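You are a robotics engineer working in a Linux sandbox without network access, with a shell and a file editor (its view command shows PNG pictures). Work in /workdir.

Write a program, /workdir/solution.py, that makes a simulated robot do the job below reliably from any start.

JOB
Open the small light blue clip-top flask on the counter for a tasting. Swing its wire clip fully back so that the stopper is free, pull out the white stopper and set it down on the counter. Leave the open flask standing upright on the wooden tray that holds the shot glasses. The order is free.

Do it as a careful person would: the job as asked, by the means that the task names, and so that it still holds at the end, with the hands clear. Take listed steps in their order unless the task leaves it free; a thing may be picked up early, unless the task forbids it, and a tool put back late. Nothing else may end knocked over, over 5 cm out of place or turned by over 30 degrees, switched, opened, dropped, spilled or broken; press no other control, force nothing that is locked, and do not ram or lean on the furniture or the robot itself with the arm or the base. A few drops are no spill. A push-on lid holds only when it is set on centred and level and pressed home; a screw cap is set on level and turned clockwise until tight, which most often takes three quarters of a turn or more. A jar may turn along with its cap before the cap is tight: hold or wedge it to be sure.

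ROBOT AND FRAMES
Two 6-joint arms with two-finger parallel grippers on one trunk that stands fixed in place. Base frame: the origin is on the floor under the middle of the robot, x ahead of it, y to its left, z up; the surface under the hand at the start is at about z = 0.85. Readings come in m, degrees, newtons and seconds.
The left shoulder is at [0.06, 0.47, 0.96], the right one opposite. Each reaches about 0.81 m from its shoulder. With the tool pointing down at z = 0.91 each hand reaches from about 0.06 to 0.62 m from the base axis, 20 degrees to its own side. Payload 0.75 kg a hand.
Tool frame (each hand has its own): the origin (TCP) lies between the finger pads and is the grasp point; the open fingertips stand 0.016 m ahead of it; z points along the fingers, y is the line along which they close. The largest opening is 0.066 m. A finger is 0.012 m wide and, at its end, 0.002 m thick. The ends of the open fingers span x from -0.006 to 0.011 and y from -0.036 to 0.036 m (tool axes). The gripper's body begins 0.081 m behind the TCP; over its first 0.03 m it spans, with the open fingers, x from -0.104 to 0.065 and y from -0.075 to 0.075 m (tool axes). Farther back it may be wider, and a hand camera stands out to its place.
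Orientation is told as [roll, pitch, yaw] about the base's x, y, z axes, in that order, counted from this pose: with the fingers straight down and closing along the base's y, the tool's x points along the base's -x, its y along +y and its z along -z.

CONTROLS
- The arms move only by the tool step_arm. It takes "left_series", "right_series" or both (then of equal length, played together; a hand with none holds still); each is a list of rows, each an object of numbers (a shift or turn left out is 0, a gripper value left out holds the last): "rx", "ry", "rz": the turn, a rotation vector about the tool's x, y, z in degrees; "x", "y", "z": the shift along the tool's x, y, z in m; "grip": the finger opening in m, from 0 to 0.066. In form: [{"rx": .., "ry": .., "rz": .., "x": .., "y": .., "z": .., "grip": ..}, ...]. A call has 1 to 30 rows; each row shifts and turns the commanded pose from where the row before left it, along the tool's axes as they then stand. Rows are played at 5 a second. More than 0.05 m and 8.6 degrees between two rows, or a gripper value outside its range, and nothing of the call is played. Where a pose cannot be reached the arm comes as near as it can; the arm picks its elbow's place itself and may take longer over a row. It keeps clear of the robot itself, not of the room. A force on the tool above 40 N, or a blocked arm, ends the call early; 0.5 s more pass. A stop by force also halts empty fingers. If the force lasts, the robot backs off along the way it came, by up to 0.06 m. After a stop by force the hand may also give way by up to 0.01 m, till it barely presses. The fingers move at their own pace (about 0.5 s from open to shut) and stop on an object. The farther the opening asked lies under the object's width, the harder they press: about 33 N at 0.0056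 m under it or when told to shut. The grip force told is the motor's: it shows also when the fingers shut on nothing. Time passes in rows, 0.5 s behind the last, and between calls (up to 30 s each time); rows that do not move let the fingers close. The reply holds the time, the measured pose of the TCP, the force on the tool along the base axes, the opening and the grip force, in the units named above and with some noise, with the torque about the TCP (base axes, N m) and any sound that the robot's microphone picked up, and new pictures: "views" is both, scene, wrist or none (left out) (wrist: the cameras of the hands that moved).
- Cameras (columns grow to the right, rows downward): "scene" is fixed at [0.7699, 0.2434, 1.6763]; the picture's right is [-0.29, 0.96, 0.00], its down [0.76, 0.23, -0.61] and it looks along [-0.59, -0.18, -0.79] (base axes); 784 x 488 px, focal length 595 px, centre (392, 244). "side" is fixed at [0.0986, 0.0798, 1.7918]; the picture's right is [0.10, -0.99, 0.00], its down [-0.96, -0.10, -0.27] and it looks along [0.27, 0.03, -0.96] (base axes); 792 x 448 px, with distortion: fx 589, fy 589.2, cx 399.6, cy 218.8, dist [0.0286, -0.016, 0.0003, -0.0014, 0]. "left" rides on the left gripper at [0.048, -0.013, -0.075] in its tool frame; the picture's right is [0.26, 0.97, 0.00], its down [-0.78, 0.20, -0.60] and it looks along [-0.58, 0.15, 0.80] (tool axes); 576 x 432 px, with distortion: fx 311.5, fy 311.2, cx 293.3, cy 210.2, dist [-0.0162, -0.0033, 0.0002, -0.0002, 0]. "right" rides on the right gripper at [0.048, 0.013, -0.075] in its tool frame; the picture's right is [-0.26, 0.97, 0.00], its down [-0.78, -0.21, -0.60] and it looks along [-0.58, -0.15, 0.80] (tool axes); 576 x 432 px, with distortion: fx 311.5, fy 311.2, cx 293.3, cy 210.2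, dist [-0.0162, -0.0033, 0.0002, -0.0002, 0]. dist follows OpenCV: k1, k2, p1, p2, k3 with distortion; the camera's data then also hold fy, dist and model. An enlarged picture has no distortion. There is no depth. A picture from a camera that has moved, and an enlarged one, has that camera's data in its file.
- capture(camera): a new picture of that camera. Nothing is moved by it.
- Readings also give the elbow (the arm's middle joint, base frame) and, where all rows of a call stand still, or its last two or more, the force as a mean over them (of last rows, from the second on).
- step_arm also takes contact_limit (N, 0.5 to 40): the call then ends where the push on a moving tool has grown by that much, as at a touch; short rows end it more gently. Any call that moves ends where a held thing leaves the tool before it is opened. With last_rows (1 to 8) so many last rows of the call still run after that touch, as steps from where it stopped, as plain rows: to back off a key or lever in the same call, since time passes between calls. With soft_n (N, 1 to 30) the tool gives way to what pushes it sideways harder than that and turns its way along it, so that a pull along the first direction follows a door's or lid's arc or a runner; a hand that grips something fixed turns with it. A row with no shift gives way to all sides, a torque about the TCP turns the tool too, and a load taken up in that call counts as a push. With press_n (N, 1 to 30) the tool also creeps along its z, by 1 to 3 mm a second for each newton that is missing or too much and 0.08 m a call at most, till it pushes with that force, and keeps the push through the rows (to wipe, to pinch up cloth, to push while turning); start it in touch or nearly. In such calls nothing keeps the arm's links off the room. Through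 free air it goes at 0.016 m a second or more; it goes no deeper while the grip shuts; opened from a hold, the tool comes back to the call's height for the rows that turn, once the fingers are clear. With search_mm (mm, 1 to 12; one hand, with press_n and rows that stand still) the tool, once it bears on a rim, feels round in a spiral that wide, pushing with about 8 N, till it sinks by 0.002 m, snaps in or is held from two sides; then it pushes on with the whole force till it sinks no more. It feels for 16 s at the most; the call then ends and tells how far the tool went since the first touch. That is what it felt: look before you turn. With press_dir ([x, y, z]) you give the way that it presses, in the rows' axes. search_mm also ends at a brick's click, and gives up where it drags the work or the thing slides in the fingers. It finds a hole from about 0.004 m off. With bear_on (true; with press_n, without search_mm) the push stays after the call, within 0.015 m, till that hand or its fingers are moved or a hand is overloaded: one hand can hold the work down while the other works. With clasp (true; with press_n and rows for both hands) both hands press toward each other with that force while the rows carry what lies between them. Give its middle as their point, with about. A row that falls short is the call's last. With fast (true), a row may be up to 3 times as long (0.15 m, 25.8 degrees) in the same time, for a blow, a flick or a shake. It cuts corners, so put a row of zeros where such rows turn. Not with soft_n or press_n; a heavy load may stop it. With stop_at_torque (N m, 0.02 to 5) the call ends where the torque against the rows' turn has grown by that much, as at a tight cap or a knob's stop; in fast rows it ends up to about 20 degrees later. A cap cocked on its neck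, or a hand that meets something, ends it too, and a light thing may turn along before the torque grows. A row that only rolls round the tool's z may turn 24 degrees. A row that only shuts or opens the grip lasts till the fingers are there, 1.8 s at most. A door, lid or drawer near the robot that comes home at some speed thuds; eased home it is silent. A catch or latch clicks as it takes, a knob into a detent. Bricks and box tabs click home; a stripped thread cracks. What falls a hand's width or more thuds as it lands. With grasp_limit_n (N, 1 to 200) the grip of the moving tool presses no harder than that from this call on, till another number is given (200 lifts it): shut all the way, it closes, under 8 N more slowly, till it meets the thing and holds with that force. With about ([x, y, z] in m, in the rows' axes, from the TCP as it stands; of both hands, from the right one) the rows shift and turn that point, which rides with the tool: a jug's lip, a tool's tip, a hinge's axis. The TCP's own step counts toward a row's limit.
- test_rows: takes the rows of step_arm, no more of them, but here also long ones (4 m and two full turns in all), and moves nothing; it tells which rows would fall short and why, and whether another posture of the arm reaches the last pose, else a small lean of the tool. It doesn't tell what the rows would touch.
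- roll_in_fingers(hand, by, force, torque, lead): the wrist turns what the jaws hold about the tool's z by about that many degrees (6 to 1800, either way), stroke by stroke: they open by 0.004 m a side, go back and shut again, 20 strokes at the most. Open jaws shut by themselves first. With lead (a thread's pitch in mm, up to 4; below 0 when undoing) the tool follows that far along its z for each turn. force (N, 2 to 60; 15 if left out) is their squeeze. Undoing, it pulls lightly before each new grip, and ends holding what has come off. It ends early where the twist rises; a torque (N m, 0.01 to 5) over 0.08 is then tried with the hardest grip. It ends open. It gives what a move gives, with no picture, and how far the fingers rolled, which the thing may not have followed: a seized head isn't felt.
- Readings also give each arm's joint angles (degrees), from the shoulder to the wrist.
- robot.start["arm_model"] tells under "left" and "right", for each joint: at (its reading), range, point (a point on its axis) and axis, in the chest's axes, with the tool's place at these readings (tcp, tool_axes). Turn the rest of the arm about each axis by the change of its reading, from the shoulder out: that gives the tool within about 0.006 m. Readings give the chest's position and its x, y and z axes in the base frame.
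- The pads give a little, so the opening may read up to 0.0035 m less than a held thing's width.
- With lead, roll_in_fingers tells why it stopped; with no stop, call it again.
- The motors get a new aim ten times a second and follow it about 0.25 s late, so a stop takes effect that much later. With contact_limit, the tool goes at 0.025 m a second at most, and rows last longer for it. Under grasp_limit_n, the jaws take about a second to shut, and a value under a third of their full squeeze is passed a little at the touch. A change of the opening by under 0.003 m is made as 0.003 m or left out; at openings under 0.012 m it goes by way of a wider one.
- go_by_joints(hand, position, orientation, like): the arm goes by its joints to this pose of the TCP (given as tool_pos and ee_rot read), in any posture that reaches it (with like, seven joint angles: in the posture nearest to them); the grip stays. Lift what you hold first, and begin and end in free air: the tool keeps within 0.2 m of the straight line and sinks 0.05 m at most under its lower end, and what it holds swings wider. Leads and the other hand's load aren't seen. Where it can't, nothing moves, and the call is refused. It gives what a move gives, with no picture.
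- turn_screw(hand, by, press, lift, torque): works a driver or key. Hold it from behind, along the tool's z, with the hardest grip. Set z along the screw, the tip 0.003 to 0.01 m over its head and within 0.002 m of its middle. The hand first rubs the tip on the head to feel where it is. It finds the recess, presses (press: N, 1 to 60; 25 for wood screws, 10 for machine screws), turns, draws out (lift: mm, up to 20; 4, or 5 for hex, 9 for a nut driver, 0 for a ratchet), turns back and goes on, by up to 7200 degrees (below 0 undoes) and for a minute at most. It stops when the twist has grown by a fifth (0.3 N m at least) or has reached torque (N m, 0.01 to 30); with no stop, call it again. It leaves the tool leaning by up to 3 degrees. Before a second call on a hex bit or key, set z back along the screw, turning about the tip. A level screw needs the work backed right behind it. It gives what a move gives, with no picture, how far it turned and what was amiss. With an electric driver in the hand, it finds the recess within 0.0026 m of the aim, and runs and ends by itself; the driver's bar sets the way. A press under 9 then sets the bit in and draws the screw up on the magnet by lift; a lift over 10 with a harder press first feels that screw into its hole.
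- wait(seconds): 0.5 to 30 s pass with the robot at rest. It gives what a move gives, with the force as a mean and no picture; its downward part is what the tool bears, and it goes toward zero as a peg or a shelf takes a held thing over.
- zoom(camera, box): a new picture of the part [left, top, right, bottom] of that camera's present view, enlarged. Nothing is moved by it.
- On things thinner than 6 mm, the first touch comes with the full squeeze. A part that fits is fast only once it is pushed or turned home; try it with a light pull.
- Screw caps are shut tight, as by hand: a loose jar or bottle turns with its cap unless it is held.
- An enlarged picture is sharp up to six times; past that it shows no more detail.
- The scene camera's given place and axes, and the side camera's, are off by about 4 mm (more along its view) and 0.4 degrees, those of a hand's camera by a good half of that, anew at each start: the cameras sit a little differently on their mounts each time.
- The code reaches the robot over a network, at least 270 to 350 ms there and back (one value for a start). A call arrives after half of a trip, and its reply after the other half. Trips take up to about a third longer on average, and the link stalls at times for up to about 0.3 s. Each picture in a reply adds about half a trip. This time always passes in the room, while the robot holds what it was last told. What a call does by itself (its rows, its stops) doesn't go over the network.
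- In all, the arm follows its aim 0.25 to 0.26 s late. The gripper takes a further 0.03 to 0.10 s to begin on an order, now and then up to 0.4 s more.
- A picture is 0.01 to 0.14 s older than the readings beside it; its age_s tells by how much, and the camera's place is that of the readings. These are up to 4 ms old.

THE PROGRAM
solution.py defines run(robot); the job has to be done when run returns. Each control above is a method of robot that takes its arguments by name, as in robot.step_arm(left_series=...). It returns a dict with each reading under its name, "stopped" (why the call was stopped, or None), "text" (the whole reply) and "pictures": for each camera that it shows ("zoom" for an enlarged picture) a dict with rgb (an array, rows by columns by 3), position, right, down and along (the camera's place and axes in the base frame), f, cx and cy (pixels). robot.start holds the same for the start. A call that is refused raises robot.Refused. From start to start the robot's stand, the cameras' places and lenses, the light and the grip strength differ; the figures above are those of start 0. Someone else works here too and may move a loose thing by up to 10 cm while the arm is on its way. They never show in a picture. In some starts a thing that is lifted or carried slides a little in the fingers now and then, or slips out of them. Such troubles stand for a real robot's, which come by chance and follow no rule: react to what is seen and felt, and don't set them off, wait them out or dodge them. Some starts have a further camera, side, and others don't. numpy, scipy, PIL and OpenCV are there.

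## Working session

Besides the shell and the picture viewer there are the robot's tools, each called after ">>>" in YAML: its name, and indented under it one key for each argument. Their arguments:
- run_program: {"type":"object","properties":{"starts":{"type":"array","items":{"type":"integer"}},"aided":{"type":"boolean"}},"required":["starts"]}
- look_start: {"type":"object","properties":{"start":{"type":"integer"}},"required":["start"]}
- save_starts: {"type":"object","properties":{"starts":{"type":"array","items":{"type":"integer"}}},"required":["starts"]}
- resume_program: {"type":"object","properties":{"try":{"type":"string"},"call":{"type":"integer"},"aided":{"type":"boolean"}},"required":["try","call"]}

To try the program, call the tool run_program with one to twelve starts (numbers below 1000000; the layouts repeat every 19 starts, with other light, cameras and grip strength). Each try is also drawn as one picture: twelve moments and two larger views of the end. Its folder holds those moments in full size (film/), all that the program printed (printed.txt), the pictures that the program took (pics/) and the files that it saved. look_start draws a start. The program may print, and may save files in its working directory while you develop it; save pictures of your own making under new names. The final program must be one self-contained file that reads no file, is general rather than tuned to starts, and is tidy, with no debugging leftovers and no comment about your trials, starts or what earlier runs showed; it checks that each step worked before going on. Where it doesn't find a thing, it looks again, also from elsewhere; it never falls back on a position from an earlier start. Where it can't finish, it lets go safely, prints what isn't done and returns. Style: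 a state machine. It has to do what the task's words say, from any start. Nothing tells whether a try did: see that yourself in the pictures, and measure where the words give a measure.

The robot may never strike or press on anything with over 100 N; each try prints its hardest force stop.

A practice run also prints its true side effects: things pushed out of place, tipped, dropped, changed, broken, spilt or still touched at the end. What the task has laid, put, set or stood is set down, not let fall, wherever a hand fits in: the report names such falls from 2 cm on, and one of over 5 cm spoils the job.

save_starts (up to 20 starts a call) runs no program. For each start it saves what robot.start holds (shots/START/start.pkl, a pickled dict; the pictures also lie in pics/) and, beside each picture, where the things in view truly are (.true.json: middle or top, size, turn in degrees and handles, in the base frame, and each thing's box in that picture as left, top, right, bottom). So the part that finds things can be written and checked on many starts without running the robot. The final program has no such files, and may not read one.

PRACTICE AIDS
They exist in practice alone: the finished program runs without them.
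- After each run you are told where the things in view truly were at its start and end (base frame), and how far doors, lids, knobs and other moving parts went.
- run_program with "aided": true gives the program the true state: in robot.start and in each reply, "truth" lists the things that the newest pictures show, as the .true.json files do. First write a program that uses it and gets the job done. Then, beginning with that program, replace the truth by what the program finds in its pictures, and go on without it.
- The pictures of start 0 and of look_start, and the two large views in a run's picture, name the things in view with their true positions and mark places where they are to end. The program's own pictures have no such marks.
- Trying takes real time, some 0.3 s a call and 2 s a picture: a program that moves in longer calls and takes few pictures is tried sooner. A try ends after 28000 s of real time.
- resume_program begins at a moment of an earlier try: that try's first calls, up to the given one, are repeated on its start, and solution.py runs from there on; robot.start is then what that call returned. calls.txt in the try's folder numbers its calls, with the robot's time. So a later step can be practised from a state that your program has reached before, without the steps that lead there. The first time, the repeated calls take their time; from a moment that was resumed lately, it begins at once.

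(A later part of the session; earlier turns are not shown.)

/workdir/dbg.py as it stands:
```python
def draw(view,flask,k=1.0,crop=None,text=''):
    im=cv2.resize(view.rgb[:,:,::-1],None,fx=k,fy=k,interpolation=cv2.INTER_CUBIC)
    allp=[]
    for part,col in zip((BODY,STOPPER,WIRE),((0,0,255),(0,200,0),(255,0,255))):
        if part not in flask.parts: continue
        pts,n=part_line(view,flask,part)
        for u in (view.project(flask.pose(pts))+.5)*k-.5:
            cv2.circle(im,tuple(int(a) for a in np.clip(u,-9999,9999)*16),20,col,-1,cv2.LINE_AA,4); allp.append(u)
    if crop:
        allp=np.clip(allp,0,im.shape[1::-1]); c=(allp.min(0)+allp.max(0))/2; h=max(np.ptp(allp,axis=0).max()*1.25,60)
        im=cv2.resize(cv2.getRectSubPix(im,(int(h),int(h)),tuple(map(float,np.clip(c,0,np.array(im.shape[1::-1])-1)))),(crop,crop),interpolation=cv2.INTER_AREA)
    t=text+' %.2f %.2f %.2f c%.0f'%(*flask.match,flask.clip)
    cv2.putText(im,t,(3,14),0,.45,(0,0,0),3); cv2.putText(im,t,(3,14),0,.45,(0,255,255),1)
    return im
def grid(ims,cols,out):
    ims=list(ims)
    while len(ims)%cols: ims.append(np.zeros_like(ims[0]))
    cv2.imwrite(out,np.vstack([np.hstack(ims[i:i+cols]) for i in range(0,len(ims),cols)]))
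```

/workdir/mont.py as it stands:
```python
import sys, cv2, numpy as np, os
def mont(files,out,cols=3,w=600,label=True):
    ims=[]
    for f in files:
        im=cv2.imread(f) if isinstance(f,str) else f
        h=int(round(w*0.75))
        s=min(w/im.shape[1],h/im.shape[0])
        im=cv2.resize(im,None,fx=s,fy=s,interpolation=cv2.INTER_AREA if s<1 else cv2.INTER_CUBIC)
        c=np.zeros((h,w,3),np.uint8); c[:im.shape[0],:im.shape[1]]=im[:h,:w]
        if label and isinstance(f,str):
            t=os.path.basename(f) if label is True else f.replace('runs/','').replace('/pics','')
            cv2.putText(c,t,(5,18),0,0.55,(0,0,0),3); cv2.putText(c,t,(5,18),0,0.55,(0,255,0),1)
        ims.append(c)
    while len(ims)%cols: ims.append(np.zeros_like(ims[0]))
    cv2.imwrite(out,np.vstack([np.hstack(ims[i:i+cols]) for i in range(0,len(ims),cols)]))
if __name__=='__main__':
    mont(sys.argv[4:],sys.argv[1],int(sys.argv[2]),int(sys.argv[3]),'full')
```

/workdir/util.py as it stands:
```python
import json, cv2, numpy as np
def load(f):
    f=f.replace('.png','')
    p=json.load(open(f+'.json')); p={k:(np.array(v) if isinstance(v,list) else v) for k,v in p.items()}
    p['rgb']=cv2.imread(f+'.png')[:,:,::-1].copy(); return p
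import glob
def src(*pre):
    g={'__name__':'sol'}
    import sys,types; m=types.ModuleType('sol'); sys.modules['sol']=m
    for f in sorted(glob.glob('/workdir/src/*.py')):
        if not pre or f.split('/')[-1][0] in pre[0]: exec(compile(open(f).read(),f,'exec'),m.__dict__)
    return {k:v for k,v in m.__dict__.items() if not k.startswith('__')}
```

```bash
cd /workdir && OMP_NUM_THREADS=1 python3 t26.py '026_start1[25]' left v; OMP_NUM_THREADS=1 python3 t26.py '026_start1[013]' left; python3 mont.py tmp/m.png 4 390 $(ls runs/026_start15/look*.png | tail -3) runs/026_start15/look049.png $(ls runs/026_start13/look*.png | tail -3) runs/026_start13/look050.png
```

```text
026_start12  11 old sd [3.4 1.9 1.4 0.7 0.9 2.8] new sd [3.4 2.1 1.4 0.6 1.  2.4] mean [14.4 15.2 14.   1.9  3.6  5. ] clip -1.0 0.0 minS 3.0
[[ 10.   21.2  14.7  16.4   1.5   3.5   2.4   0.   76.   55.5  31.6]
 [ 14.   17.5  14.   15.6   2.1   2.8   7.5   0.   78.   53.8  34.9]
 [ 17.   12.6  12.3  14.4   2.3   2.9   7.1   0.   83.9  43.9  32.8]
 [ 21.   12.7  13.5  14.    2.5   3.2   7.2   0.   80.9  52.7  32.1]
 [ 62.   11.1  15.6  12.7   2.1   6.3   6.7   0.   79.9  25.3  50.1]
 [ 70.   10.   14.6  13.8   1.8   3.7   5.3   0.   76.   39.1  43.5]
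 [ 73.   15.7  18.6  12.6   1.1   4.    5.2   0.   78.7  54.3  41.8]
 [ 76.   14.6  18.1  12.3   1.5   4.    5.2   0.   77.7  47.8  39.7]
 [128.    nan   nan   nan   3.    3.1   0.2   0.   77.3   2.5  15.4]
 [135.    nan   nan   nan   0.9   3.9   1.5   0.   79.8  14.4  15.1]
 [152.    nan   nan   nan   1.5   2.    6.8  -1.1  79.3   4.1  56.3]]
026_start15  13 old sd [0.5 0.8 0.3 1.1 0.6 4.6] new sd [0.5 0.8 0.3 1.1 0.6 4.2] mean [-2.5 -0.5  0.  -0.1 -0.6 -2.3] clip 0.0 1.0 minS 3.0
[[ 10.   -3.6   1.   -0.3  -0.2  -0.1  -0.8   0.   75.7  55.4  41.6]
 [ 14.   -2.3  -1.    0.3   0.   -0.6  -2.    0.6  76.3  53.5  36.8]
 [ 17.   -1.8  -1.    0.5  -0.1  -0.7  -1.7   0.   77.6  40.4  34.7]
 [ 49.   -2.1   0.3  -0.7  -3.8   0.2   0.6   0.   80.6   7.6  48.5]
 [ 57.   -2.2   0.9  -0.2   0.   -0.8   0.6   0.   79.4  32.6  38.6]
 [ 60.   -2.7  -1.1   0.2  -0.2  -0.3   0.1   0.   78.   50.6  32.1]
 [ 65.   -2.6  -1.4   0.5  -0.2  -0.2  -0.2   0.   79.2  45.5  38.2]
 [ 91.   -2.6  -0.8   0.    0.2  -0.6   0.2   0.   78.9  45.3  36.4]
 [ 94.   -2.7  -0.6  -0.1   0.2  -1.1   1.5   0.   77.8  47.9  31. ]
 [ 98.   -2.5  -0.9  -0.1   0.1  -1.1   0.8   0.   79.5  47.8  39.1]
 [147.    nan   nan   nan   1.5  -1.9  -7.8   0.   73.3  11.4  22.8]
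 [154.    nan   nan   nan   0.   -0.8 -11.7   0.   78.4  18.4  25.3]
 [167.    nan   nan   nan   0.6   0.2  -9.8   0.   78.7   2.8  56. ]]
026_start10  18 old sd [1.8 4.1 2.4 0.7 0.8 2.4] new sd [1.8 4.2 2.4 0.6 0.7 3.5] mean [ 7.3  3.8 12.6 -0.3  2.8 -0. ] clip 0.0 1.0 minS 2.0
026_start11  11 old sd [1.1 0.9 0.9 1.6 0.9 2.2] new sd [1.2 0.9 0.9 1.7 1.  2.7] mean [-1.2  1.9  1.8 -1.5 -0.6  1.3] clip 0.0 1.0 minS 1.0
026_start13  10 old sd [0.8 1.1 1.  0.8 0.8 4.5] new sd [0.7 1.4 1.  1.1 0.7 3.7] mean [ 1.8  1.7  5.5 -0.1  1.5 -1.6] clip 0.0 0.0 minS 1.0
```

View /workdir/tmp/m.png

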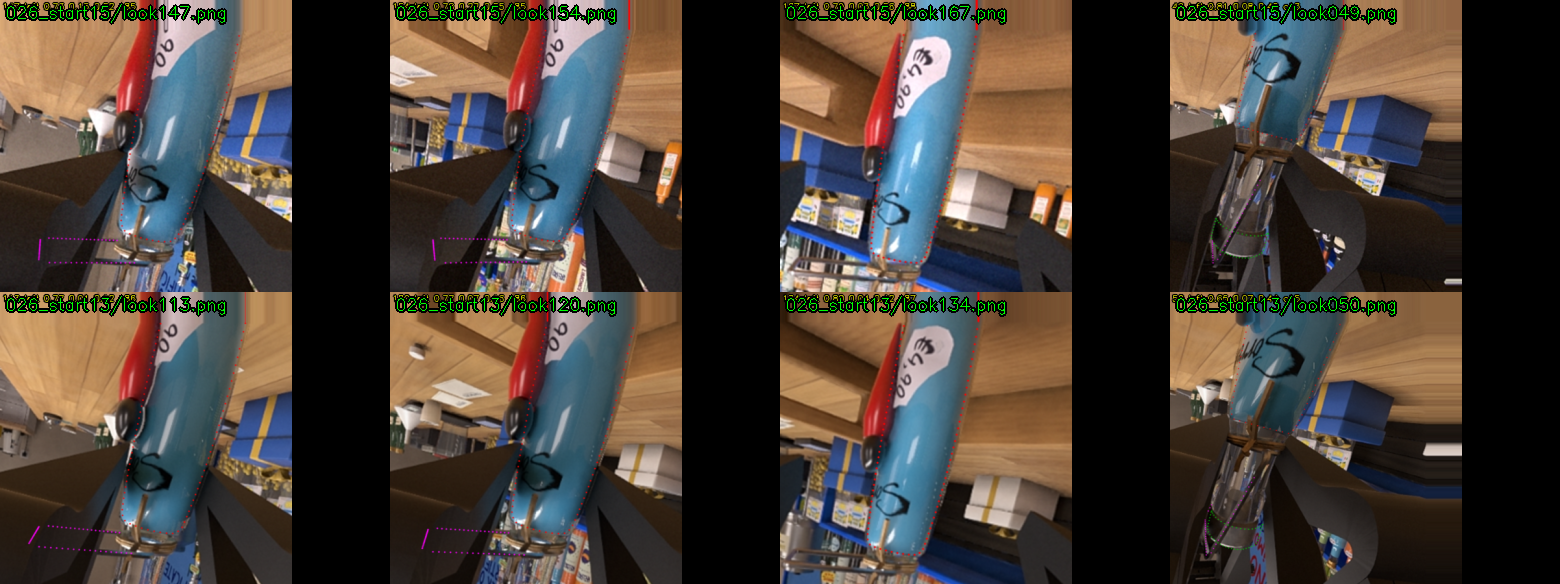

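```bash
cd /workdir && cat src/a_head.py src/b_fit.py
```

```text
"""Opens the clip-top flask, lays its stopper on the counter and stands the flask on the tray.

The left hand is the holder, the right hand the opener. The holder takes the flask by the neck while
the opener pushes the clip off its catch, then by the body while the opener swings the clip back and
pulls the stopper, and at last carries it to the tray. The arms' readings are too far off to be
shared, so each hand keeps its own estimate of the flask and works by its own camera.
"""
from collections import Counter
from contextlib import suppress
from dataclasses import dataclass, replace
from enum import Enum

import cv2
import numpy as np
from scipy.ndimage import gaussian_filter1d
from scipy.spatial.transform import Rotation

MM = 0.001
UP = np.array([0.0, 0.0, 1.0])
TOOL_DOWN = np.diag([-1.0, 1.0, -1.0])
COUNTER_Z = 0.85


# ---------------------------------------------------------------- geometry

def turn(vector):
    """Rotation matrix of a rotation vector given in degrees."""
    return Rotation.from_rotvec(vector, degrees=True).as_matrix()


def turn_of(matrix):
    """Rotation vector, in degrees, of a rotation matrix."""
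    return Rotation.from_matrix(matrix).as_rotvec(degrees=True)


def norm(vector):
    return float(np.linalg.norm(vector))


def wrap(angle):
    return (angle + 180.0) % 360.0 - 180.0


def heading_of(vector):
    return float(np.degrees(np.arctan2(vector[1], vector[0])))


def level(heading):
    """Horizontal unit vector with this heading."""
    return np.array([np.cos(np.radians(heading)), np.sin(np.radians(heading)), 0.0])


def aim(heading, dip):
    """Tool axes with the fingers along a heading, dipped below the horizontal, closing level."""
    return turn(heading * UP) @ turn([0.0, dip - 90.0, 0.0]) @ TOOL_DOWN


def righting(axis):
    """The least turn that makes this axis vertical."""
    normal = np.cross(axis, UP)
    return turn(normal / max(norm(normal), 1e-9) * np.degrees(np.arctan2(norm(normal), axis[2])))


@dataclass(frozen=True)
class Pose:
    """A rigid placement: origin p and axes R."""
    p: np.ndarray
    R: np.ndarray

    def __call__(self, points):
        return np.asarray(points, float) @ self.R.T + self.p

    def __matmul__(self, other):
        return Pose(self(other.p), self.R @ other.R)

    def inverse(self):
        return Pose(-self.p @ self.R, self.R.T)

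    def shifted(self, shift):
        return Pose(self.p + shift, self.R)

    def turned(self, rotation, about):
        return Pose(about + rotation @ (self.p - about), rotation @ self.R)

    def backed(self, distance):
        """The pose drawn back along its own z."""
        return self.shifted(-distance * self.R[:, 2])

    def toward(self, other, share):
        return Pose(self.p + share * (other.p - self.p),
                    self.R @ turn(share * turn_of(self.R.T @ other.R)))

    @property
    def heading(self):
        return heading_of(self.R[:, 0])

    @property
    def tilt(self):
        return float(np.degrees(np.arccos(np.clip(self.R[2, 2], -1.0, 1.0))))


def upright(x, y, z, heading):
    return Pose(np.array([x, y, z], float), turn(heading * UP))


# ---------------------------------------------------------------- pictures

class View:
    """A picture freed of distortion, with its camera (x right, y down, z along the view)."""

    def __init__(self, picture, correction=0.0):
        self.f = picture["f"]
        self.centre = np.array([picture["cx"], picture["cy"]]) - 0.5
        self.rgb = np.ascontiguousarray(picture["rgb"], np.uint8)
        if "dist" in picture:
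            plain = np.array([[self.f, 0, self.centre[0]], [0, self.f, self.centre[1]], [0, 0, 1]])
            lens = plain.copy()
            lens[1, 1] = picture.get("fy", self.f)
            maps = cv2.initUndistortRectifyMap(lens, np.array(picture["dist"], float), None, plain,
                                               self.rgb.shape[1::-1], cv2.CV_32FC1)
            self.rgb = cv2.remap(self.rgb, *maps, cv2.INTER_CUBIC, borderMode=cv2.BORDER_REPLICATE)
        axes = np.array([picture["right"], picture["down"], picture["along"]], float).T
        self.camera = Pose(np.add(picture["position"], correction), Rotation.from_matrix(axes).as_matrix())
        self.size = np.array(self.rgb.shape[1::-1])
        self.tone = np.log(self.rgb.astype(np.float32) + 25.0)

    def depth(self, points):
        return (np.asarray(points) - self.camera.p) @ self.camera.R[:, 2]

    def project(self, points):
        local = (np.asarray(points) - self.camera.p) @ self.camera.R
        return self.centre + self.f * local[..., :2] / np.maximum(local[..., 2:], 0.01)

    def ray(self, pixel):
        direction = self.camera.R @ np.append((np.asarray(pixel) - self.centre) / self.f, 1.0)
        return direction / norm(direction)

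    def at_height(self, pixel, z):
        """Where the ray through a pixel meets the level z."""
        direction = self.ray(pixel)
        return self.camera.p + direction * (z - self.camera.p[2]) / min(direction[2], -1e-3)

    def shows(self, pixels, margin=3.0):
        return np.all((pixels >= margin) & (pixels <= self.size - 1 - margin), axis=-1)


def sample(image, pixels):
    """Interpolated values of an image on a grid of pixel positions."""
    return cv2.remap(image, np.asarray(pixels, np.float32), None, cv2.INTER_LINEAR,
                     borderMode=cv2.BORDER_REPLICATE)


# ---------------------------------------------------------------- the flask's shape
# Its frame: origin under the foot, z up, y along the clip's hinge; the clip swings toward +x,
# the side that bears the red charm.

PIVOT_Z = 114.0 * MM
CLIP_RADIUS = 37.7 * MM
CLIP_HALF_WIDTH = 13.0 * MM
CLIP_OPEN = 85.0
WIRE_RADIUS = 1.0 * MM
STOPPER_Z = 144.5 * MM
STOPPER_FOOT = 10.5 * MM
BODY, STOPPER, WIRE = range(3)


def rings(*sections):
    """Points on elliptic sections given as (z, half depth, half width) in mm."""
    around = np.linspace(0.0, 2.0 * np.pi, 48, endpoint=False)
    return MM * np.vstack([np.c_[x * np.cos(around), y * np.sin(around), np.full(48, z)]
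                           for z, x, y in sections])


BODY_POINTS = rings((9.5, 11.6, 16.8), (20, 11.9, 19.7), (30, 12.1, 21.8), (40, 12.2, 23.2),
                    (50, 12.3, 24.0), (60, 12.3, 24.0), (70, 12.2, 23.1), (80, 12.1, 21.2),
                    (90, 11.9, 18.3), (100, 11.5, 14.2), (105, 11.1, 11.6), (107, 9.8, 10.0))
STOPPER_POINTS = rings((140.3, 9.8, 9.8), (147.6, 9.8, 9.8), (149.0, 8.4, 8.4))


def clip_point(angle, radius, side):
    """A point of the clip in the flask's frame; side runs from -1 to 1 across it."""
    angle = np.radians(angle)
    return np.stack(np.broadcast_arrays(radius * np.sin(angle), side * CLIP_HALF_WIDTH,
                                        PIVOT_Z + radius * np.cos(angle)), -1)


@dataclass(frozen=True)
class Flask:
    """Where the flask is, the state of its parts, and how well each part matched a picture."""
    pose: Pose
    clip: float = 0.0
    parts: tuple = (BODY, STOPPER, WIRE)
    match: tuple = (0.0, 0.0, 0.0)

    @property
    def top(self):
        return self.pose(STOPPER_Z * UP)

    @property
    def seen(self):
        return self.match[BODY] > 0.45 or (STOPPER in self.parts and self.match[STOPPER] > 0.35)


def outline(view, pose, cloud, count):
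    """Evenly spaced points on a convex part's silhouette, and the outward normals in the picture."""
    pixels = view.project(pose(cloud))
    hull = cv2.convexHull(pixels.astype(np.float32), returnPoints=False)[:, 0]
    after = np.roll(hull, -1)
    sight = pose.inverse()(view.camera.p) - cloud[hull]
    sight /= np.linalg.norm(sight, axis=1, keepdims=True)
    lengths = np.linalg.norm(np.cross(cloud[after] - cloud[hull], sight), axis=1) + 1e-9
    ends = np.cumsum(lengths)
    places = (np.arange(count) + 0.5) / count * ends[-1]
    edge = np.searchsorted(ends, places)
    share = ((ends[edge] - places) / lengths[edge])[:, None]
    points = share * cloud[hull[edge]] + (1.0 - share) * cloud[after[edge]]
    return points, normals_of(pixels[after[edge]] - pixels[hull[edge]])


def normals_of(tangents):
    return tangents[:, ::-1] * [1.0, -1.0] / (np.linalg.norm(tangents, axis=1, keepdims=True) + 1e-9)


def wire_line(view, flask):
    """Points on the middle of the clip's wire, but for those that are seen end-on or lie behind the neck."""
    radii = np.linspace(0.008, CLIP_RADIUS - 0.003, 18)
    stretches = (clip_point(flask.clip, radii, -1.0), clip_point(flask.clip, radii, 1.0),
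                 clip_point(flask.clip, CLIP_RADIUS, np.linspace(-0.8, 0.8, 16)))
    points, normals = [], []
    for line in stretches:
        ends = flask.pose(line[[0, -1]])
        run = np.diff(view.project(ends), axis=0)
        if norm(run) * view.depth(ends[0]) / view.f > 0.25 * norm(ends[1] - ends[0]):
            points.append(line)
            normals.append(np.repeat(normals_of(run), len(line), axis=0))
    points, normals = np.vstack(points), np.vstack(normals)
    sight = flask.pose.inverse()(view.camera.p) - points
    share = -(points * sight)[:, :2].sum(axis=1) / (sight[:, :2] ** 2).sum(axis=1)
    nearest = points + np.maximum(share, 0.0)[:, None] * sight
    seen = (np.hypot(nearest[:, 0], nearest[:, 1]) > 10.0 * MM) | (nearest[:, 2] > 149.0 * MM)
    return points[seen], normals[seen]


def stopper_line(view, pose):
    """The silhouette of the stopper's head, with the near halves of its lower rim and of its top face's rim."""
    points, normals = outline(view, pose, STOPPER_POINTS, 60)
    upper = points[:, 2] > STOPPER_POINTS[0, 2] + 0.5 * MM
    facing = turn((heading_of(pose.inverse()(view.camera.p)) + np.linspace(-70.0, 70.0, 14))[:, None] * UP)
    rims = [facing @ point for point in (STOPPER_POINTS[0], STOPPER_POINTS[48])]
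    return (np.vstack([points[upper], *rims]),
            np.vstack([normals[upper], *(-normals_of(np.gradient(view.project(pose(rim)), axis=0)) for rim in rims)]))


def part_line(view, flask, part):
    if part == BODY:
        return outline(view, flask.pose, BODY_POINTS, 110)
    return stopper_line(view, flask.pose) if part == STOPPER else wire_line(view, flask)


def edge_evidence(view, places, normals, part, reach):
    """How much the picture looks like this part's edge, from 0 to 1, along each normal.

    Gives the offsets (m), the evidence for each place and offset, and pixels per metre.
    """
    scale = view.f / np.maximum(view.depth(places), 0.02)
    step = WIRE_RADIUS / 6.0
    pad = 18
    offsets = step * np.arange(-int(reach / step) - pad, int(reach / step) + pad + 1)
    across = normals * scale[:, None]
    along = across[:, ::-1] * [1.0, -1.0]
    grid = view.project(places)[:, None] + offsets[:, None] * across[:, None]
    tone = np.mean([sample(view.tone, grid + side * MM * along[:, None])
                    for side in (-0.8, -0.4, 0.0, 0.4, 0.8)], axis=0)
    blur = max(0.35 * MM if part == BODY else 0.2 * MM, 0.7 / np.median(scale)) / step
    slope = gaussian_filter1d(tone, blur, axis=1, order=1) * blur * 2.5
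    if part == BODY:
        evidence = saturated(slope[..., 0] - slope[..., 1], 0.09)
    elif part == STOPPER:
        inside = np.roll(whiteness(gaussian_filter1d(tone, blur, axis=1)), int(2.0 * blur + 2.0), axis=1)
        evidence = saturated(-slope[..., 1:].mean(axis=2), 0.08) * inside
    else:
        colour = slope - slope.mean(axis=2, keepdims=True)
        power = (slope ** 2).mean(axis=2) + 6.0 * (colour ** 2).mean(axis=2)
        edge = power / (power + 0.5 * gaussian_filter1d(power, 2.5 * blur, axis=1) + 0.06 ** 2)
        evidence = np.roll(edge, 6, axis=1) * np.roll(edge, -6, axis=1) * greyness(gaussian_filter1d(tone, 4.0, axis=1)) ** 0.5
    evidence *= view.shows(grid)
    return offsets[pad:-pad], evidence[:, pad:-pad], scale


def saturated(value, half):
    value = np.maximum(value, 0.0)
    return value ** 2 / (value ** 2 + half ** 2)


def greyness(tone):
    return 1.0 / (1.0 + (np.ptp(tone, axis=-1) / 0.4) ** 4)


def whiteness(tone):
    return np.clip((tone.min(axis=-1) - 4.6) / 0.7, 0.0, 1.0) / (1.0 + (np.ptp(tone, axis=-1) / 0.3) ** 4)


def varied(flask, change, about):
    """The flask shifted (mm) and turned (degrees) about a point, with its clip swung on (degrees)."""
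    pose = flask.pose.turned(turn(change[3:6]), about).shifted(change[:3] * MM)
    return replace(flask, pose=pose, clip=flask.clip + change[6])


def matched(views, flask):
    """The flask with the mean evidence that the views give for each part."""
    match = []
    for part in (BODY, STOPPER, WIRE):
        found = [np.zeros(3)]
        for view in views:
            points, normals = part_line(view, flask, part)
            places = flask.pose(points)
            evidence = edge_evidence(view, places, normals, part, 0.6 * MM if part == BODY else 0.35 * MM)[1]
            found.append(evidence.max(axis=1)[view.shows(view.project(places))])
        match.append(float(np.concatenate(found).mean()))
    return replace(flask, match=tuple(match))


def fit_flask(views, guess, spread, blurs=(2.5, 2.0, 1.5, 1.0, 0.8, 0.6, 0.5, 0.4)):
    """Draws the model onto the edges in the views.

    spread is the guess's uncertainty, in the terms of varied(); blurs are the search widths in mm.
    """
    about = guess.pose(0.1 * UP)
    change = np.zeros(7)
    prior = np.diag(1.0 / np.maximum(spread, 1e-3) ** 2)
    for blur in blurs:
        flask = varied(guess, change, about)
        hinge, pivot = flask.pose.R[:, 1], flask.pose(PIVOT_Z * UP)
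        slopes, evidences, noises, widths = [], [], [], []
        for view in views:
            for part in flask.parts:
                points, normals = part_line(view, flask, part)
                places = flask.pose(points)
                offsets, evidence, scale = edge_evidence(view, places, normals, part, 3.5 * blur * MM)
                arms = places - about - change[:3] * MM
                motions = ([np.tile(axis * MM, (len(places), 1)) for axis in np.eye(3)]
                           + [np.radians(np.cross(axis, arms)) for axis in np.eye(3)]
                           + [np.radians(np.cross(hinge, places - pivot)) * (part == WIRE)])
                moved = view.project(places + 0.1 * np.array(motions)) - view.project(places)
                slopes.append((10.0 * (moved * normals).sum(axis=2) / scale / MM).T)
                evidences.append(evidence ** 3)
                noises.append(np.hypot(1.6 if part == BODY else 0.7, 2.0 / scale / MM))
                widths.append(np.full((len(places), 1), min(blur, 1.5) if part == STOPPER else blur))
        slope, evidence, noise = np.vstack(slopes), np.vstack(evidences), np.concatenate(noises)
        step = np.zeros(7)
        for _ in range(5):
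            weight = evidence * np.exp(-0.5 * ((offsets / MM - (slope @ step)[:, None]) / np.vstack(widths)) ** 2)
            total = weight.sum(axis=1)
            wanted = weight @ offsets / MM / (total + 1e-9)
            weighted = slope.T * total / (total + 0.15) / (noise ** 2 + (2.0 * blur) ** 2)
            step = np.linalg.solve(weighted @ slope + prior, weighted @ wanted - prior @ change)
        change = change + step
    return matched(views, varied(guess, change, about))


def blueness(view):
    """How much each pixel has the flask's light blue, from 0 to 1."""
    red, green, blue = np.moveaxis(cv2.GaussianBlur(view.tone, (0, 0), 0.8), 2, 0)
    return (np.clip((green - red - 0.02) / 0.06, 0, 1)
            * np.clip((1.2 * (green - red) + 0.07 - (blue - green)) / 0.05, 0, 1)
            * np.clip((0.36 - (blue - green)) / 0.06, 0, 1) * np.clip((blue - green + 0.04) / 0.04, 0, 1))


def slid_onto_colours(view, guess, reach):
    """The guess shifted across the view, by up to reach, to where it best covers blue and white."""
    scale = view.f / view.depth(guess.pose(PIVOT_Z * UP))
    shrink = min(1.0, 1.0 / MM / scale)
    pad = int(reach * scale * shrink)
    layers = [(BODY_POINTS, blueness(view))] + [(STOPPER_POINTS, 2.0 * whiteness(view.tone))] * (STOPPER in guess.parts)
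    score = 0.0
    for cloud, colour in layers:
        colour = cv2.resize(colour, None, fx=shrink, fy=shrink, interpolation=cv2.INTER_AREA)
        hull = cv2.convexHull((view.project(guess.pose(cloud)) * shrink + pad).astype(np.int32))
        inside = cv2.fillConvexPoly(np.zeros(np.add(colour.shape, 2 * pad), np.float32), hull, 1.0)
        pattern = 2.0 * inside - cv2.dilate(inside, np.ones((9, 9), np.uint8))
        score += cv2.matchTemplate(pattern, colour, cv2.TM_CCORR)
        score -= cv2.matchTemplate(inside, np.full_like(colour, 0.3), cv2.TM_CCORR)
    shift = (pad - np.array(cv2.minMaxLoc(score)[3])) / shrink / scale
    return replace(guess, pose=guess.pose.shifted(view.camera.R[:, :2] @ shift))


def rough_fit(view, guess, spread, reach):
    """The best fit from several starts, up to reach across the view."""
    sight = view.ray(view.project(guess.pose(PIVOT_Z * UP)))
    fits = []
    for depth in np.array([-1.2, 0.0, 1.2]) * spread[0] * MM:
        start = slid_onto_colours(view, replace(guess, pose=guess.pose.shifted(depth * sight)), reach)
        fits += [fit_flask([view], replace(start, pose=start.pose.backed(drop * MM)), spread) for drop in (-3, 0, 3)]
    return max(fits, key=lambda flask: sum(flask.match[part] for part in flask.parts))


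def fit_clip(views, flask):
    """The flask with its clip sought over the whole travel and all parts fitted together."""
    loose = np.array([1.5, 1.5, 1.5, 2.0, 0.3, 5.0, 4.0])
    wires = [fit_flask(views, replace(flask, clip=angle, parts=(WIRE,)), loose, (2.0, 1.4, 1.0, 0.6))
             for angle in np.linspace(0.0, CLIP_OPEN + 5.0, 16)]
    fits = []
    for wire in sorted(wires, key=lambda fit: fit.match[WIRE])[-3:]:
        for swing in (-6.0, 0.0, 6.0):
            start = Flask(flask.pose @ upright(0.0, 0.0, 0.0, swing), np.clip(wire.clip, 0.0, CLIP_OPEN),
                          flask.parts + (WIRE,))
            fits.append(fit_flask(views, start, np.array([3.0, 3.0, 3.0, 1.5, 1.5, 3.0, 2.0])))
    return max(fits, key=lambda fit: sum(fit.match[part] for part in fit.parts) + 2.0 * fit.match[WIRE])
```

```bash
cd /workdir && cat src/c_find.py src/d_arm.py
```

```text
# ---------------------------------------------------------------- finding things

CELL = 2.0 * MM
COUNTER = np.stack(np.meshgrid(np.arange(0.1, 0.9, CELL), np.arange(-0.6, 0.7, CELL), [COUNTER_Z],
                               indexing="ij"), -1)[:, :, 0]
TRAY_HALF = np.array([0.114, 0.164])
TRAY_RIMS = (0.040, 0.048)
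TRAY_FLOOR = 0.009
TRAY_HEIGHT = 0.062
CHARM_POINTS = MM * np.array([[15.0, y, z] for y in (-8.0, -6.0, -4.0) for z in (46.0, 52.0, 58.0, 64.0)])
HALF_ROUND = upright(0.0, 0.0, 0.0, 180.0)
# Silhouettes of the open fingers for a camera on the tool's +y side.
FINGER_OUTLINES = MM * np.array([[[14.1, 41, -8], [9.1, 33, 13.9], [-1.5, 33, 14.9], [-3.7, 33, -10]],
                                 [[-9.2, -33, -10], [-3.4, -33, 18], [7.2, -33, 17.9], [13.2, -41, -8]]])


def mount_error(view, tool):
    """How far a hand's camera sits from its given place, in tool axes, told by the open fingers."""
    side = np.sign(tool.inverse()(view.camera.p)[1])
    edges = np.array([np.linspace(a, b, 14)[1:-1] for finger in FINGER_OUTLINES * [1.0, side, 1.0]
                      for a, b in zip(finger, finger[1:])])
    outward = -side * normals_of(np.gradient(view.project(tool(edges)), axis=1).reshape(-1, 2))
    cube = np.stack(np.meshgrid(*[np.linspace(-1.0, 1.0, 15)] * 3), -1).reshape(-1, 1, 3)
    error = np.zeros(3)
    for span, blur in ((9.0 * MM, 3.0), (3.0 * MM, 1.5), (1.0 * MM, 1.0)):
        red = cv2.GaussianBlur(view.rgb[..., 0].astype(np.float32), (0, 0), blur)
        pixels = view.project(tool(edges.reshape(-1, 3) - error - span * cube))
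        contrast = (sample(red, pixels + blur * outward) - sample(red, pixels - blur * outward)).mean(axis=1)
        error = error + span * cube[contrast.argmax(), 0]
    return error if contrast.max() > 15.0 else np.zeros(3)


def seen_at(view, image, points):
    """Values of a one-channel image at a grid of places; 0 where the view does not show them."""
    pixels = view.project(points)
    return sample(image.astype(np.float32), pixels) * (view.shows(pixels) & (view.depth(points) > 0.03))


def best_cell(score):
    return COUNTER[np.unravel_index(score.argmax(), score.shape)]


def flask_map(view):
    """For each cell of the counter, how much the view looks as if the flask stood there."""
    blue = blueness(view)
    aside = np.cross(COUNTER - view.camera.p, UP)
    aside /= np.linalg.norm(aside, axis=2, keepdims=True) + 1e-9
    inside, around = ([seen_at(view, blue, COUNTER + MM * (z * UP + way * width * aside))
                       for z in heights for way in (-1.0, 1.0)]
                      for width, heights in ((7.0, (20, 38, 56, 74, 92)), (34.0, (20, 56, 92, 130))))
    return cv2.GaussianBlur(np.mean(inside, axis=0) - 1.5 * np.mean(around, axis=0), (0, 0), 2.0)


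def standing_fit(view, guess):
    """The best fit of a flask that stands near the guess, with any heading."""
    spread = np.array([15.0, 15.0, 0.5, 0.5, 0.5, 20.0, 1.0])
    fits = []
    for heading in range(0, 360, 30):
        start = slid_onto_colours(view, replace(guess, pose=upright(*guess.pose.p, heading)), 0.03)
        shift = view.at_height(view.project(start.top), guess.top[2]) - start.top
        fits.append(fit_flask([view], replace(start, pose=start.pose.shifted(shift)), spread))
    return max(fits, key=lambda flask: sum(flask.match[part] for part in flask.parts))


def charm_way(view, pose):
    """A vector toward the flask's side with the red charm; the longer, the more clearly the view tells it."""
    red, green, blue = np.moveaxis(cv2.GaussianBlur(view.tone, (0, 0), 1.0), 2, 0)
    slack = int(2.0 * MM * view.f / view.depth(pose.p)) + 1
    redness = cv2.dilate(saturated(red - 2.0 * green + blue - 0.15, 0.12), np.ones((2 * slack + 1,) * 2, np.uint8))
    body = cv2.convexHull(view.project(pose(BODY_POINTS)).astype(np.float32))
    way = np.zeros(3)
    for frame in (pose, pose @ HALF_ROUND):
        pixels = view.project(frame(CHARM_POINTS))
        covered = np.array([cv2.pointPolygonTest(body, tuple(pixel), False) > 0 for pixel in pixels])
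        shown = view.shows(pixels) & ~(covered & (frame.inverse()(view.camera.p)[0] < 0.0))
        way += frame.R[:, 0] * np.mean(shown * (sample(redness, pixels[None])[0] - 0.3))
    return way


def facing(flask, way):
    """The flask, turned half round if its +x does not point this way."""
    return flask if flask.pose.R[:, 0] @ way >= 0.0 else replace(flask, pose=flask.pose @ HALF_ROUND)


def woodness(view):
    """How much each pixel has the colour of wood, from 0 to 1."""
    red, green, blue = np.moveaxis(cv2.GaussianBlur(view.tone, (0, 0), 1.0), 2, 0)
    return np.clip((red - green - 0.02) / 0.06, 0, 1) * np.clip((green - blue - 0.06) / 0.08, 0, 1)


def edge_map(view, height):
    """The edges on wood as seen from above, in complex numbers: strength, and twice the normal's heading."""
    places = COUNTER + height * UP
    tone = cv2.GaussianBlur(sample(view.tone[..., 1], view.project(places)), (0, 0), 0.8)
    slope = np.gradient(tone, axis=0) + 1j * np.gradient(tone, axis=1)
    wood = cv2.erode(seen_at(view, woodness(view), places), np.ones((7, 7), np.uint8))
    return wood * saturated(np.abs(slope), 0.035) * np.exp(2j * np.angle(slope))


def find_tray(views):
    """The pose of the rectangle of wooden walls that the views show best, and how well they show it."""
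    edges = [sum(edge_map(view, height) for view in views) for height in TRAY_RIMS]
    steps = CELL * np.arange(-120, 121)
    offsets = np.stack(np.meshgrid(steps, steps, indexing="ij"), -1)
    found = []
    for heading in range(-90, 90, 3):
        beyond = np.abs(offsets @ turn(heading * UP)[:2, :2]) - TRAY_HALF
        walls = []
        for axis in (0, 1):
            across = (edges[axis] * np.exp(-2j * np.radians(heading + 90.0 * axis))).real.astype(np.float32)
            narrow, wide = (np.exp(-0.5 * (beyond[..., axis] / width) ** 2) * (beyond[..., 1 - axis] < 0.0)
                            for width in (0.011, 0.025))
            walls.append(cv2.filter2D(across, -1, narrow / narrow.sum() - 0.7 * wide / wide.sum()))
        score = np.sqrt(np.maximum(walls[0], 0.0) * np.maximum(walls[1], 0.0))
        found.append((upright(*best_cell(score), heading), float(score.max())))
    return max(found, key=lambda entry: entry[1])


def beyond_tray(tray, places):
    """How far places lie outside the tray's walls; negative inside."""
    return (np.abs(tray.inverse()(places)[..., :2]) - TRAY_HALF).max(axis=-1)


def free_spot(views, wish, allowed, height=0.0):
    """The allowed cell nearest to the wish that some view shows as bare wood."""
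    places = COUNTER + height * UP
    clutters = []
    for view in views:
        clutter = np.abs(edge_map(view, height)) ** 3 + 1.0 - seen_at(view, woodness(view), places)
        clutters.append(cv2.GaussianBlur(clutter, (0, 0), 0.006 / CELL))
    clutter = cv2.GaussianBlur(np.min(clutters, axis=0), (0, 0), 0.02 / CELL)
    distance = np.linalg.norm((COUNTER - wish)[..., :2], axis=2)
    return best_cell(allowed * 10.0 - clutter - 0.6 * distance) + height * UP


# ---------------------------------------------------------------- arms

WIDE_OPEN = 0.066


class Trouble(Exception):
    """A step did not work."""


class Chain:
    """Kinematics of one arm, from the robot's own description."""

    def __init__(self, start, side):
        model = start["arm_model"][side]
        chest = np.array(start["chest position"])
        self.rest = np.array(model["at"])
        self.limits = np.array(model["range"]).T
        self.points = np.array(model["point"]) + chest
        self.axes = np.array(model["axis"])
        self.shoulder = self.points[1]
        self.tool = Pose(np.array(model["tcp"]) + chest,
                         Rotation.from_matrix(np.array(model["tool_axes"]).T).as_matrix())

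    def forward(self, joints):
        """The tool's pose and Jacobian."""
        link = Pose(np.zeros(3), np.eye(3))
        points, axes = [], []
        for rotation, point, axis in zip(turn(self.axes * (joints - self.rest)[:, None]), self.points, self.axes):
            points.append(link(point))
            axes.append(link.R @ axis)
            link = link @ Pose(point - rotation @ point, rotation)
        tool = link @ self.tool
        return tool, np.hstack([np.cross(axes, tool.p - np.array(points)), axes]).T

    def pose(self, joints):
        return self.forward(joints)[0]

    def solve(self, goal, joints):
        """Joint angles for a pose, sought from the given ones, and what is left of the distance."""
        weights = np.array([1.0, 1.0, 1.0, 0.2, 0.2, 0.2])
        for _ in range(60):
            tool, jacobian = self.forward(joints)
            miss = np.append(goal.p - tool.p, np.radians(turn_of(goal.R @ tool.R.T))) * weights
            if norm(miss) < 3e-5:
                break
            jacobian = jacobian * weights[:, None]
            damping = np.eye(6) * (1e-5 + 0.1 * miss @ miss)
            step = np.degrees(jacobian.T @ np.linalg.solve(jacobian @ jacobian.T + damping, miss))
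            joints = np.clip(joints + step * min(1.0, 20.0 / np.abs(step).max()), *self.limits)
        return joints, norm(miss)


class Arm:
    """One arm. Poses are in the terms of its own readings; commands make up for sag, friction and load."""

    # Degrees by which a joint trails its command: a fixed part, and a part per metre of the wrist's reach.
    SAG = np.array([[0.0, 0.0, 0.0, -0.43, 0.25, 0.0, 0.0], [0.0, -2.9, 0.0, 0.0, 0.0, 0.0, 0.0]])
    FRICTION = np.array([[0.12, 0.32, 0.0, 0.37, 0.1, 0.18, 0.14], [0.0, 1.86, 0.0, 0.0, 0.0, 0.0, 0.0]])
    STIFFNESS = np.array([157.0, 300.0, 1.0, 400.0, 100.0, 120.0, 40.0])
    MOST_TRIM = 0.4

    def __init__(self, rig, side):
        start = rig.robot.start
        self.rig, self.side = rig, side
        self.chain = Chain(start, side)
        self.read(start)
        self.restart()
        self.trim = np.zeros(7)
        self.mount = mount_error(View(start["pictures"][side]), self.pose)
        self.flask = None

    def read(self, reply):
        rotation = Rotation.from_euler("xyz", reply[self.side + "_ee_rot"], degrees=True)
        self.pose = Pose(np.array(reply[self.side + "_tool_pos"]), rotation.as_matrix() @ TOOL_DOWN)
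        self.joints = self.chain.solve(self.pose, np.array(reply[self.side + "_joint angles"]))[0]
        self.opening = reply[self.side + "_gripper_width"]
        self.squeeze = reply[self.side + "_grasp_force"]

    @property
    def holding(self):
        return self.squeeze > 12.0 and 0.008 < self.opening < 0.045

    @property
    def outward(self):
        return level(heading_of(self.pose.p - self.chain.shoulder))

    def easy(self, pose):
        """Whether the arm gets to this pose with its elbow well bent; stretched, it moves unevenly."""
        joints, miss = self.chain.solve(pose, self.joints)
        return miss < 0.002 and joints[3] > 63.0

    def align(self):
        """Commands the present pose outright, so that the rows that follow start from a known pose."""
        self.stay()
        command = self.chain.pose(self.joints + self.lead())
        angles = Rotation.from_matrix(command.R @ TOOL_DOWN).as_euler("xyz", degrees=True)
        self.read(self.rig.robot.go_by_joints(hand=self.side, position=command.p.tolist(),
                                              orientation=angles.tolist(), like=self.joints.tolist()))
        self.command = command

    def restart(self):
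        """Takes the measured pose as the commanded one, as the robot does after a stop."""
        self.stay()
        self.command = self.pose

    def stay(self):
        """Makes the present pose the goal, with no push and no lead against friction."""
        self.goal, self.goal_joints = self.pose, self.joints
        self.way, self.force = np.zeros(7), np.zeros(3)

    def lead(self):
        """How far the command has to lie beyond the goal, in degrees of each joint."""
        wrist = self.goal.backed(0.2).p - self.chain.shoulder
        jacobian = self.chain.forward(self.goal_joints)[1]
        return ([1.0, norm(wrist[:2])] @ (self.SAG + self.FRICTION * self.way) + self.trim
                + np.degrees(self.force @ jacobian[:3] / self.STIFFNESS))

    def rows(self, path, stride=0.048):
        """Rows that lead through a list of joint angles while the tool presses with self.force."""
        rows = []
        for joints in path:
            self.way = np.clip(self.way + (joints - self.goal_joints) / 0.03, -1.0, 1.0)
            self.goal, self.goal_joints = self.chain.pose(joints), joints
            start, end = self.command, self.chain.pose(joints + self.lead())
            parts = 1 + int(max(norm(end.p - start.p) / stride, norm(turn_of(start.R.T @ end.R)) / 8.4))
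            for part in range(parts):
                command = start.toward(end, (part + 1) / parts)
                step = self.command.inverse() @ command
                rows.append(dict(zip(("x", "y", "z", "rx", "ry", "rz"), np.append(step.p, turn_of(step.R)).tolist())))
                self.command = command
        return rows

    def bearing(self, force):
        """Rows that bring the tool's push to this force while it stays in place."""
        self.force = force
        return self.rows([self.goal_joints], stride=0.005)

    def line(self, goals, speed):
        """Joint angles along straight lines from the present goal through these poses."""
        path, start, joints = [], self.goal, self.goal_joints
        for goal in goals:
            count = 1 + int(max(norm(goal.p - start.p), 0.003 * norm(turn_of(start.R.T @ goal.R))) / (0.2 * speed))
            for index in range(count):
                joints, miss = self.chain.solve(start.toward(goal, (index + 1) / count), joints)
                if miss > 0.003:
                    raise Trouble(f"the {self.side} arm does not reach {np.round(goal.p, 2)}")
                path.append(joints)
            start = goal
        return path

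    def push(self, *goals, speed=0.03):
        """Moves on from the last goal, with no correction: for work in contact."""
        self.rig.play({self: self.rows(self.line(goals, speed))})

    def move(self, *goals, speed=0.08, within=np.inf):
        """Moves through free air, and makes up what is missing until the tool is that near."""
        for _ in range(3):
            self.stay()
            self.push(*goals, speed=speed)
            self.trim = np.clip(self.trim + 0.4 * (self.goal_joints - self.joints), -self.MOST_TRIM, self.MOST_TRIM)
            if norm(self.pose.p - self.goal.p) < within:
                break
            goals = goals[-1:]

    def touch_down(self, depth, lag=0.0065):
        """Goes down in small steps until the tool is held up by that lag; tells whether it was within that depth."""
        self.stay()
        for _ in range(int((depth + lag) / 0.003) + 1):
            self.push(self.goal.shifted(-0.003 * UP))
            if self.pose.p[2] - self.goal.p[2] > lag:
                return True
        return False

    def grip(self, opening, force=200.0):
        self.rig.play({self: [{"grip": float(min(opening, WIDE_OPEN))}]}, grasp_limit_n=force)

    def grasp(self):
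        """Closes gently, then firmly; tells whether the fingers hold something."""
        self.grip(0.0, force=8.0)
        self.grip(0.0)
        return self.holding

    def let_go(self, opening=WIDE_OPEN):
        self.rig.relax(self)
        self.grip(self.opening + 0.008)
        self.grip(opening)


class Rig:
    """The robot's arms and cameras."""

    def __init__(self, robot):
        self.robot = robot
        self.arms = {side: Arm(self, side) for side in ("left", "right")}
        self.fixed = [camera for camera in ("scene", "side") if camera in robot.start["pictures"]]

    def play(self, series, **options):
        """Plays the rows of one arm, or of both together, and lets them come to rest."""
        count = 1 + max(map(len, series.values()))
        series = {arm: rows + [{"x": 0.0}] * (count - len(rows)) for arm, rows in series.items()}
        for first in range(0, count, 30):
            batch = {arm.side + "_series": rows[first:first + 30] for arm, rows in series.items()}
            reply = self.robot.step_arm(**batch, **options)
            for arm in self.arms.values():
                arm.read(reply)
            if reply["stopped"]:
                for arm in series:
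                    arm.restart()
                raise Trouble(reply["stopped"])

    def relax(self, *arms):
        """Eases off whatever these arms press with, leaving them where they are."""
        for arm in arms:
            arm.stay()
        self.play({arm: arm.bearing(np.zeros(3)) for arm in arms})

    def view(self, camera, box=None):
        """A new picture of a camera, or of a part of its view."""
        reply = self.robot.capture(camera=camera) if box is None else self.robot.zoom(camera=camera, box=box)
        picture = reply["pictures"][camera if box is None else "zoom"]
        arm = self.arms.get(camera)
        return View(picture, arm.pose.R @ arm.mount if arm else 0.0)

    def close_up(self, camera, view, point, radius):
        """An enlarged picture of what lies within a radius of a point in the camera's present view."""
        half = np.clip(radius * view.f / max(view.depth(point), 0.02), 20.0, view.size[1] / 2.0)
        centre = np.clip(view.project(point), half, view.size - half)
        return self.view(camera, [int(edge) for edge in (*(centre - half), *(centre + half))])
```

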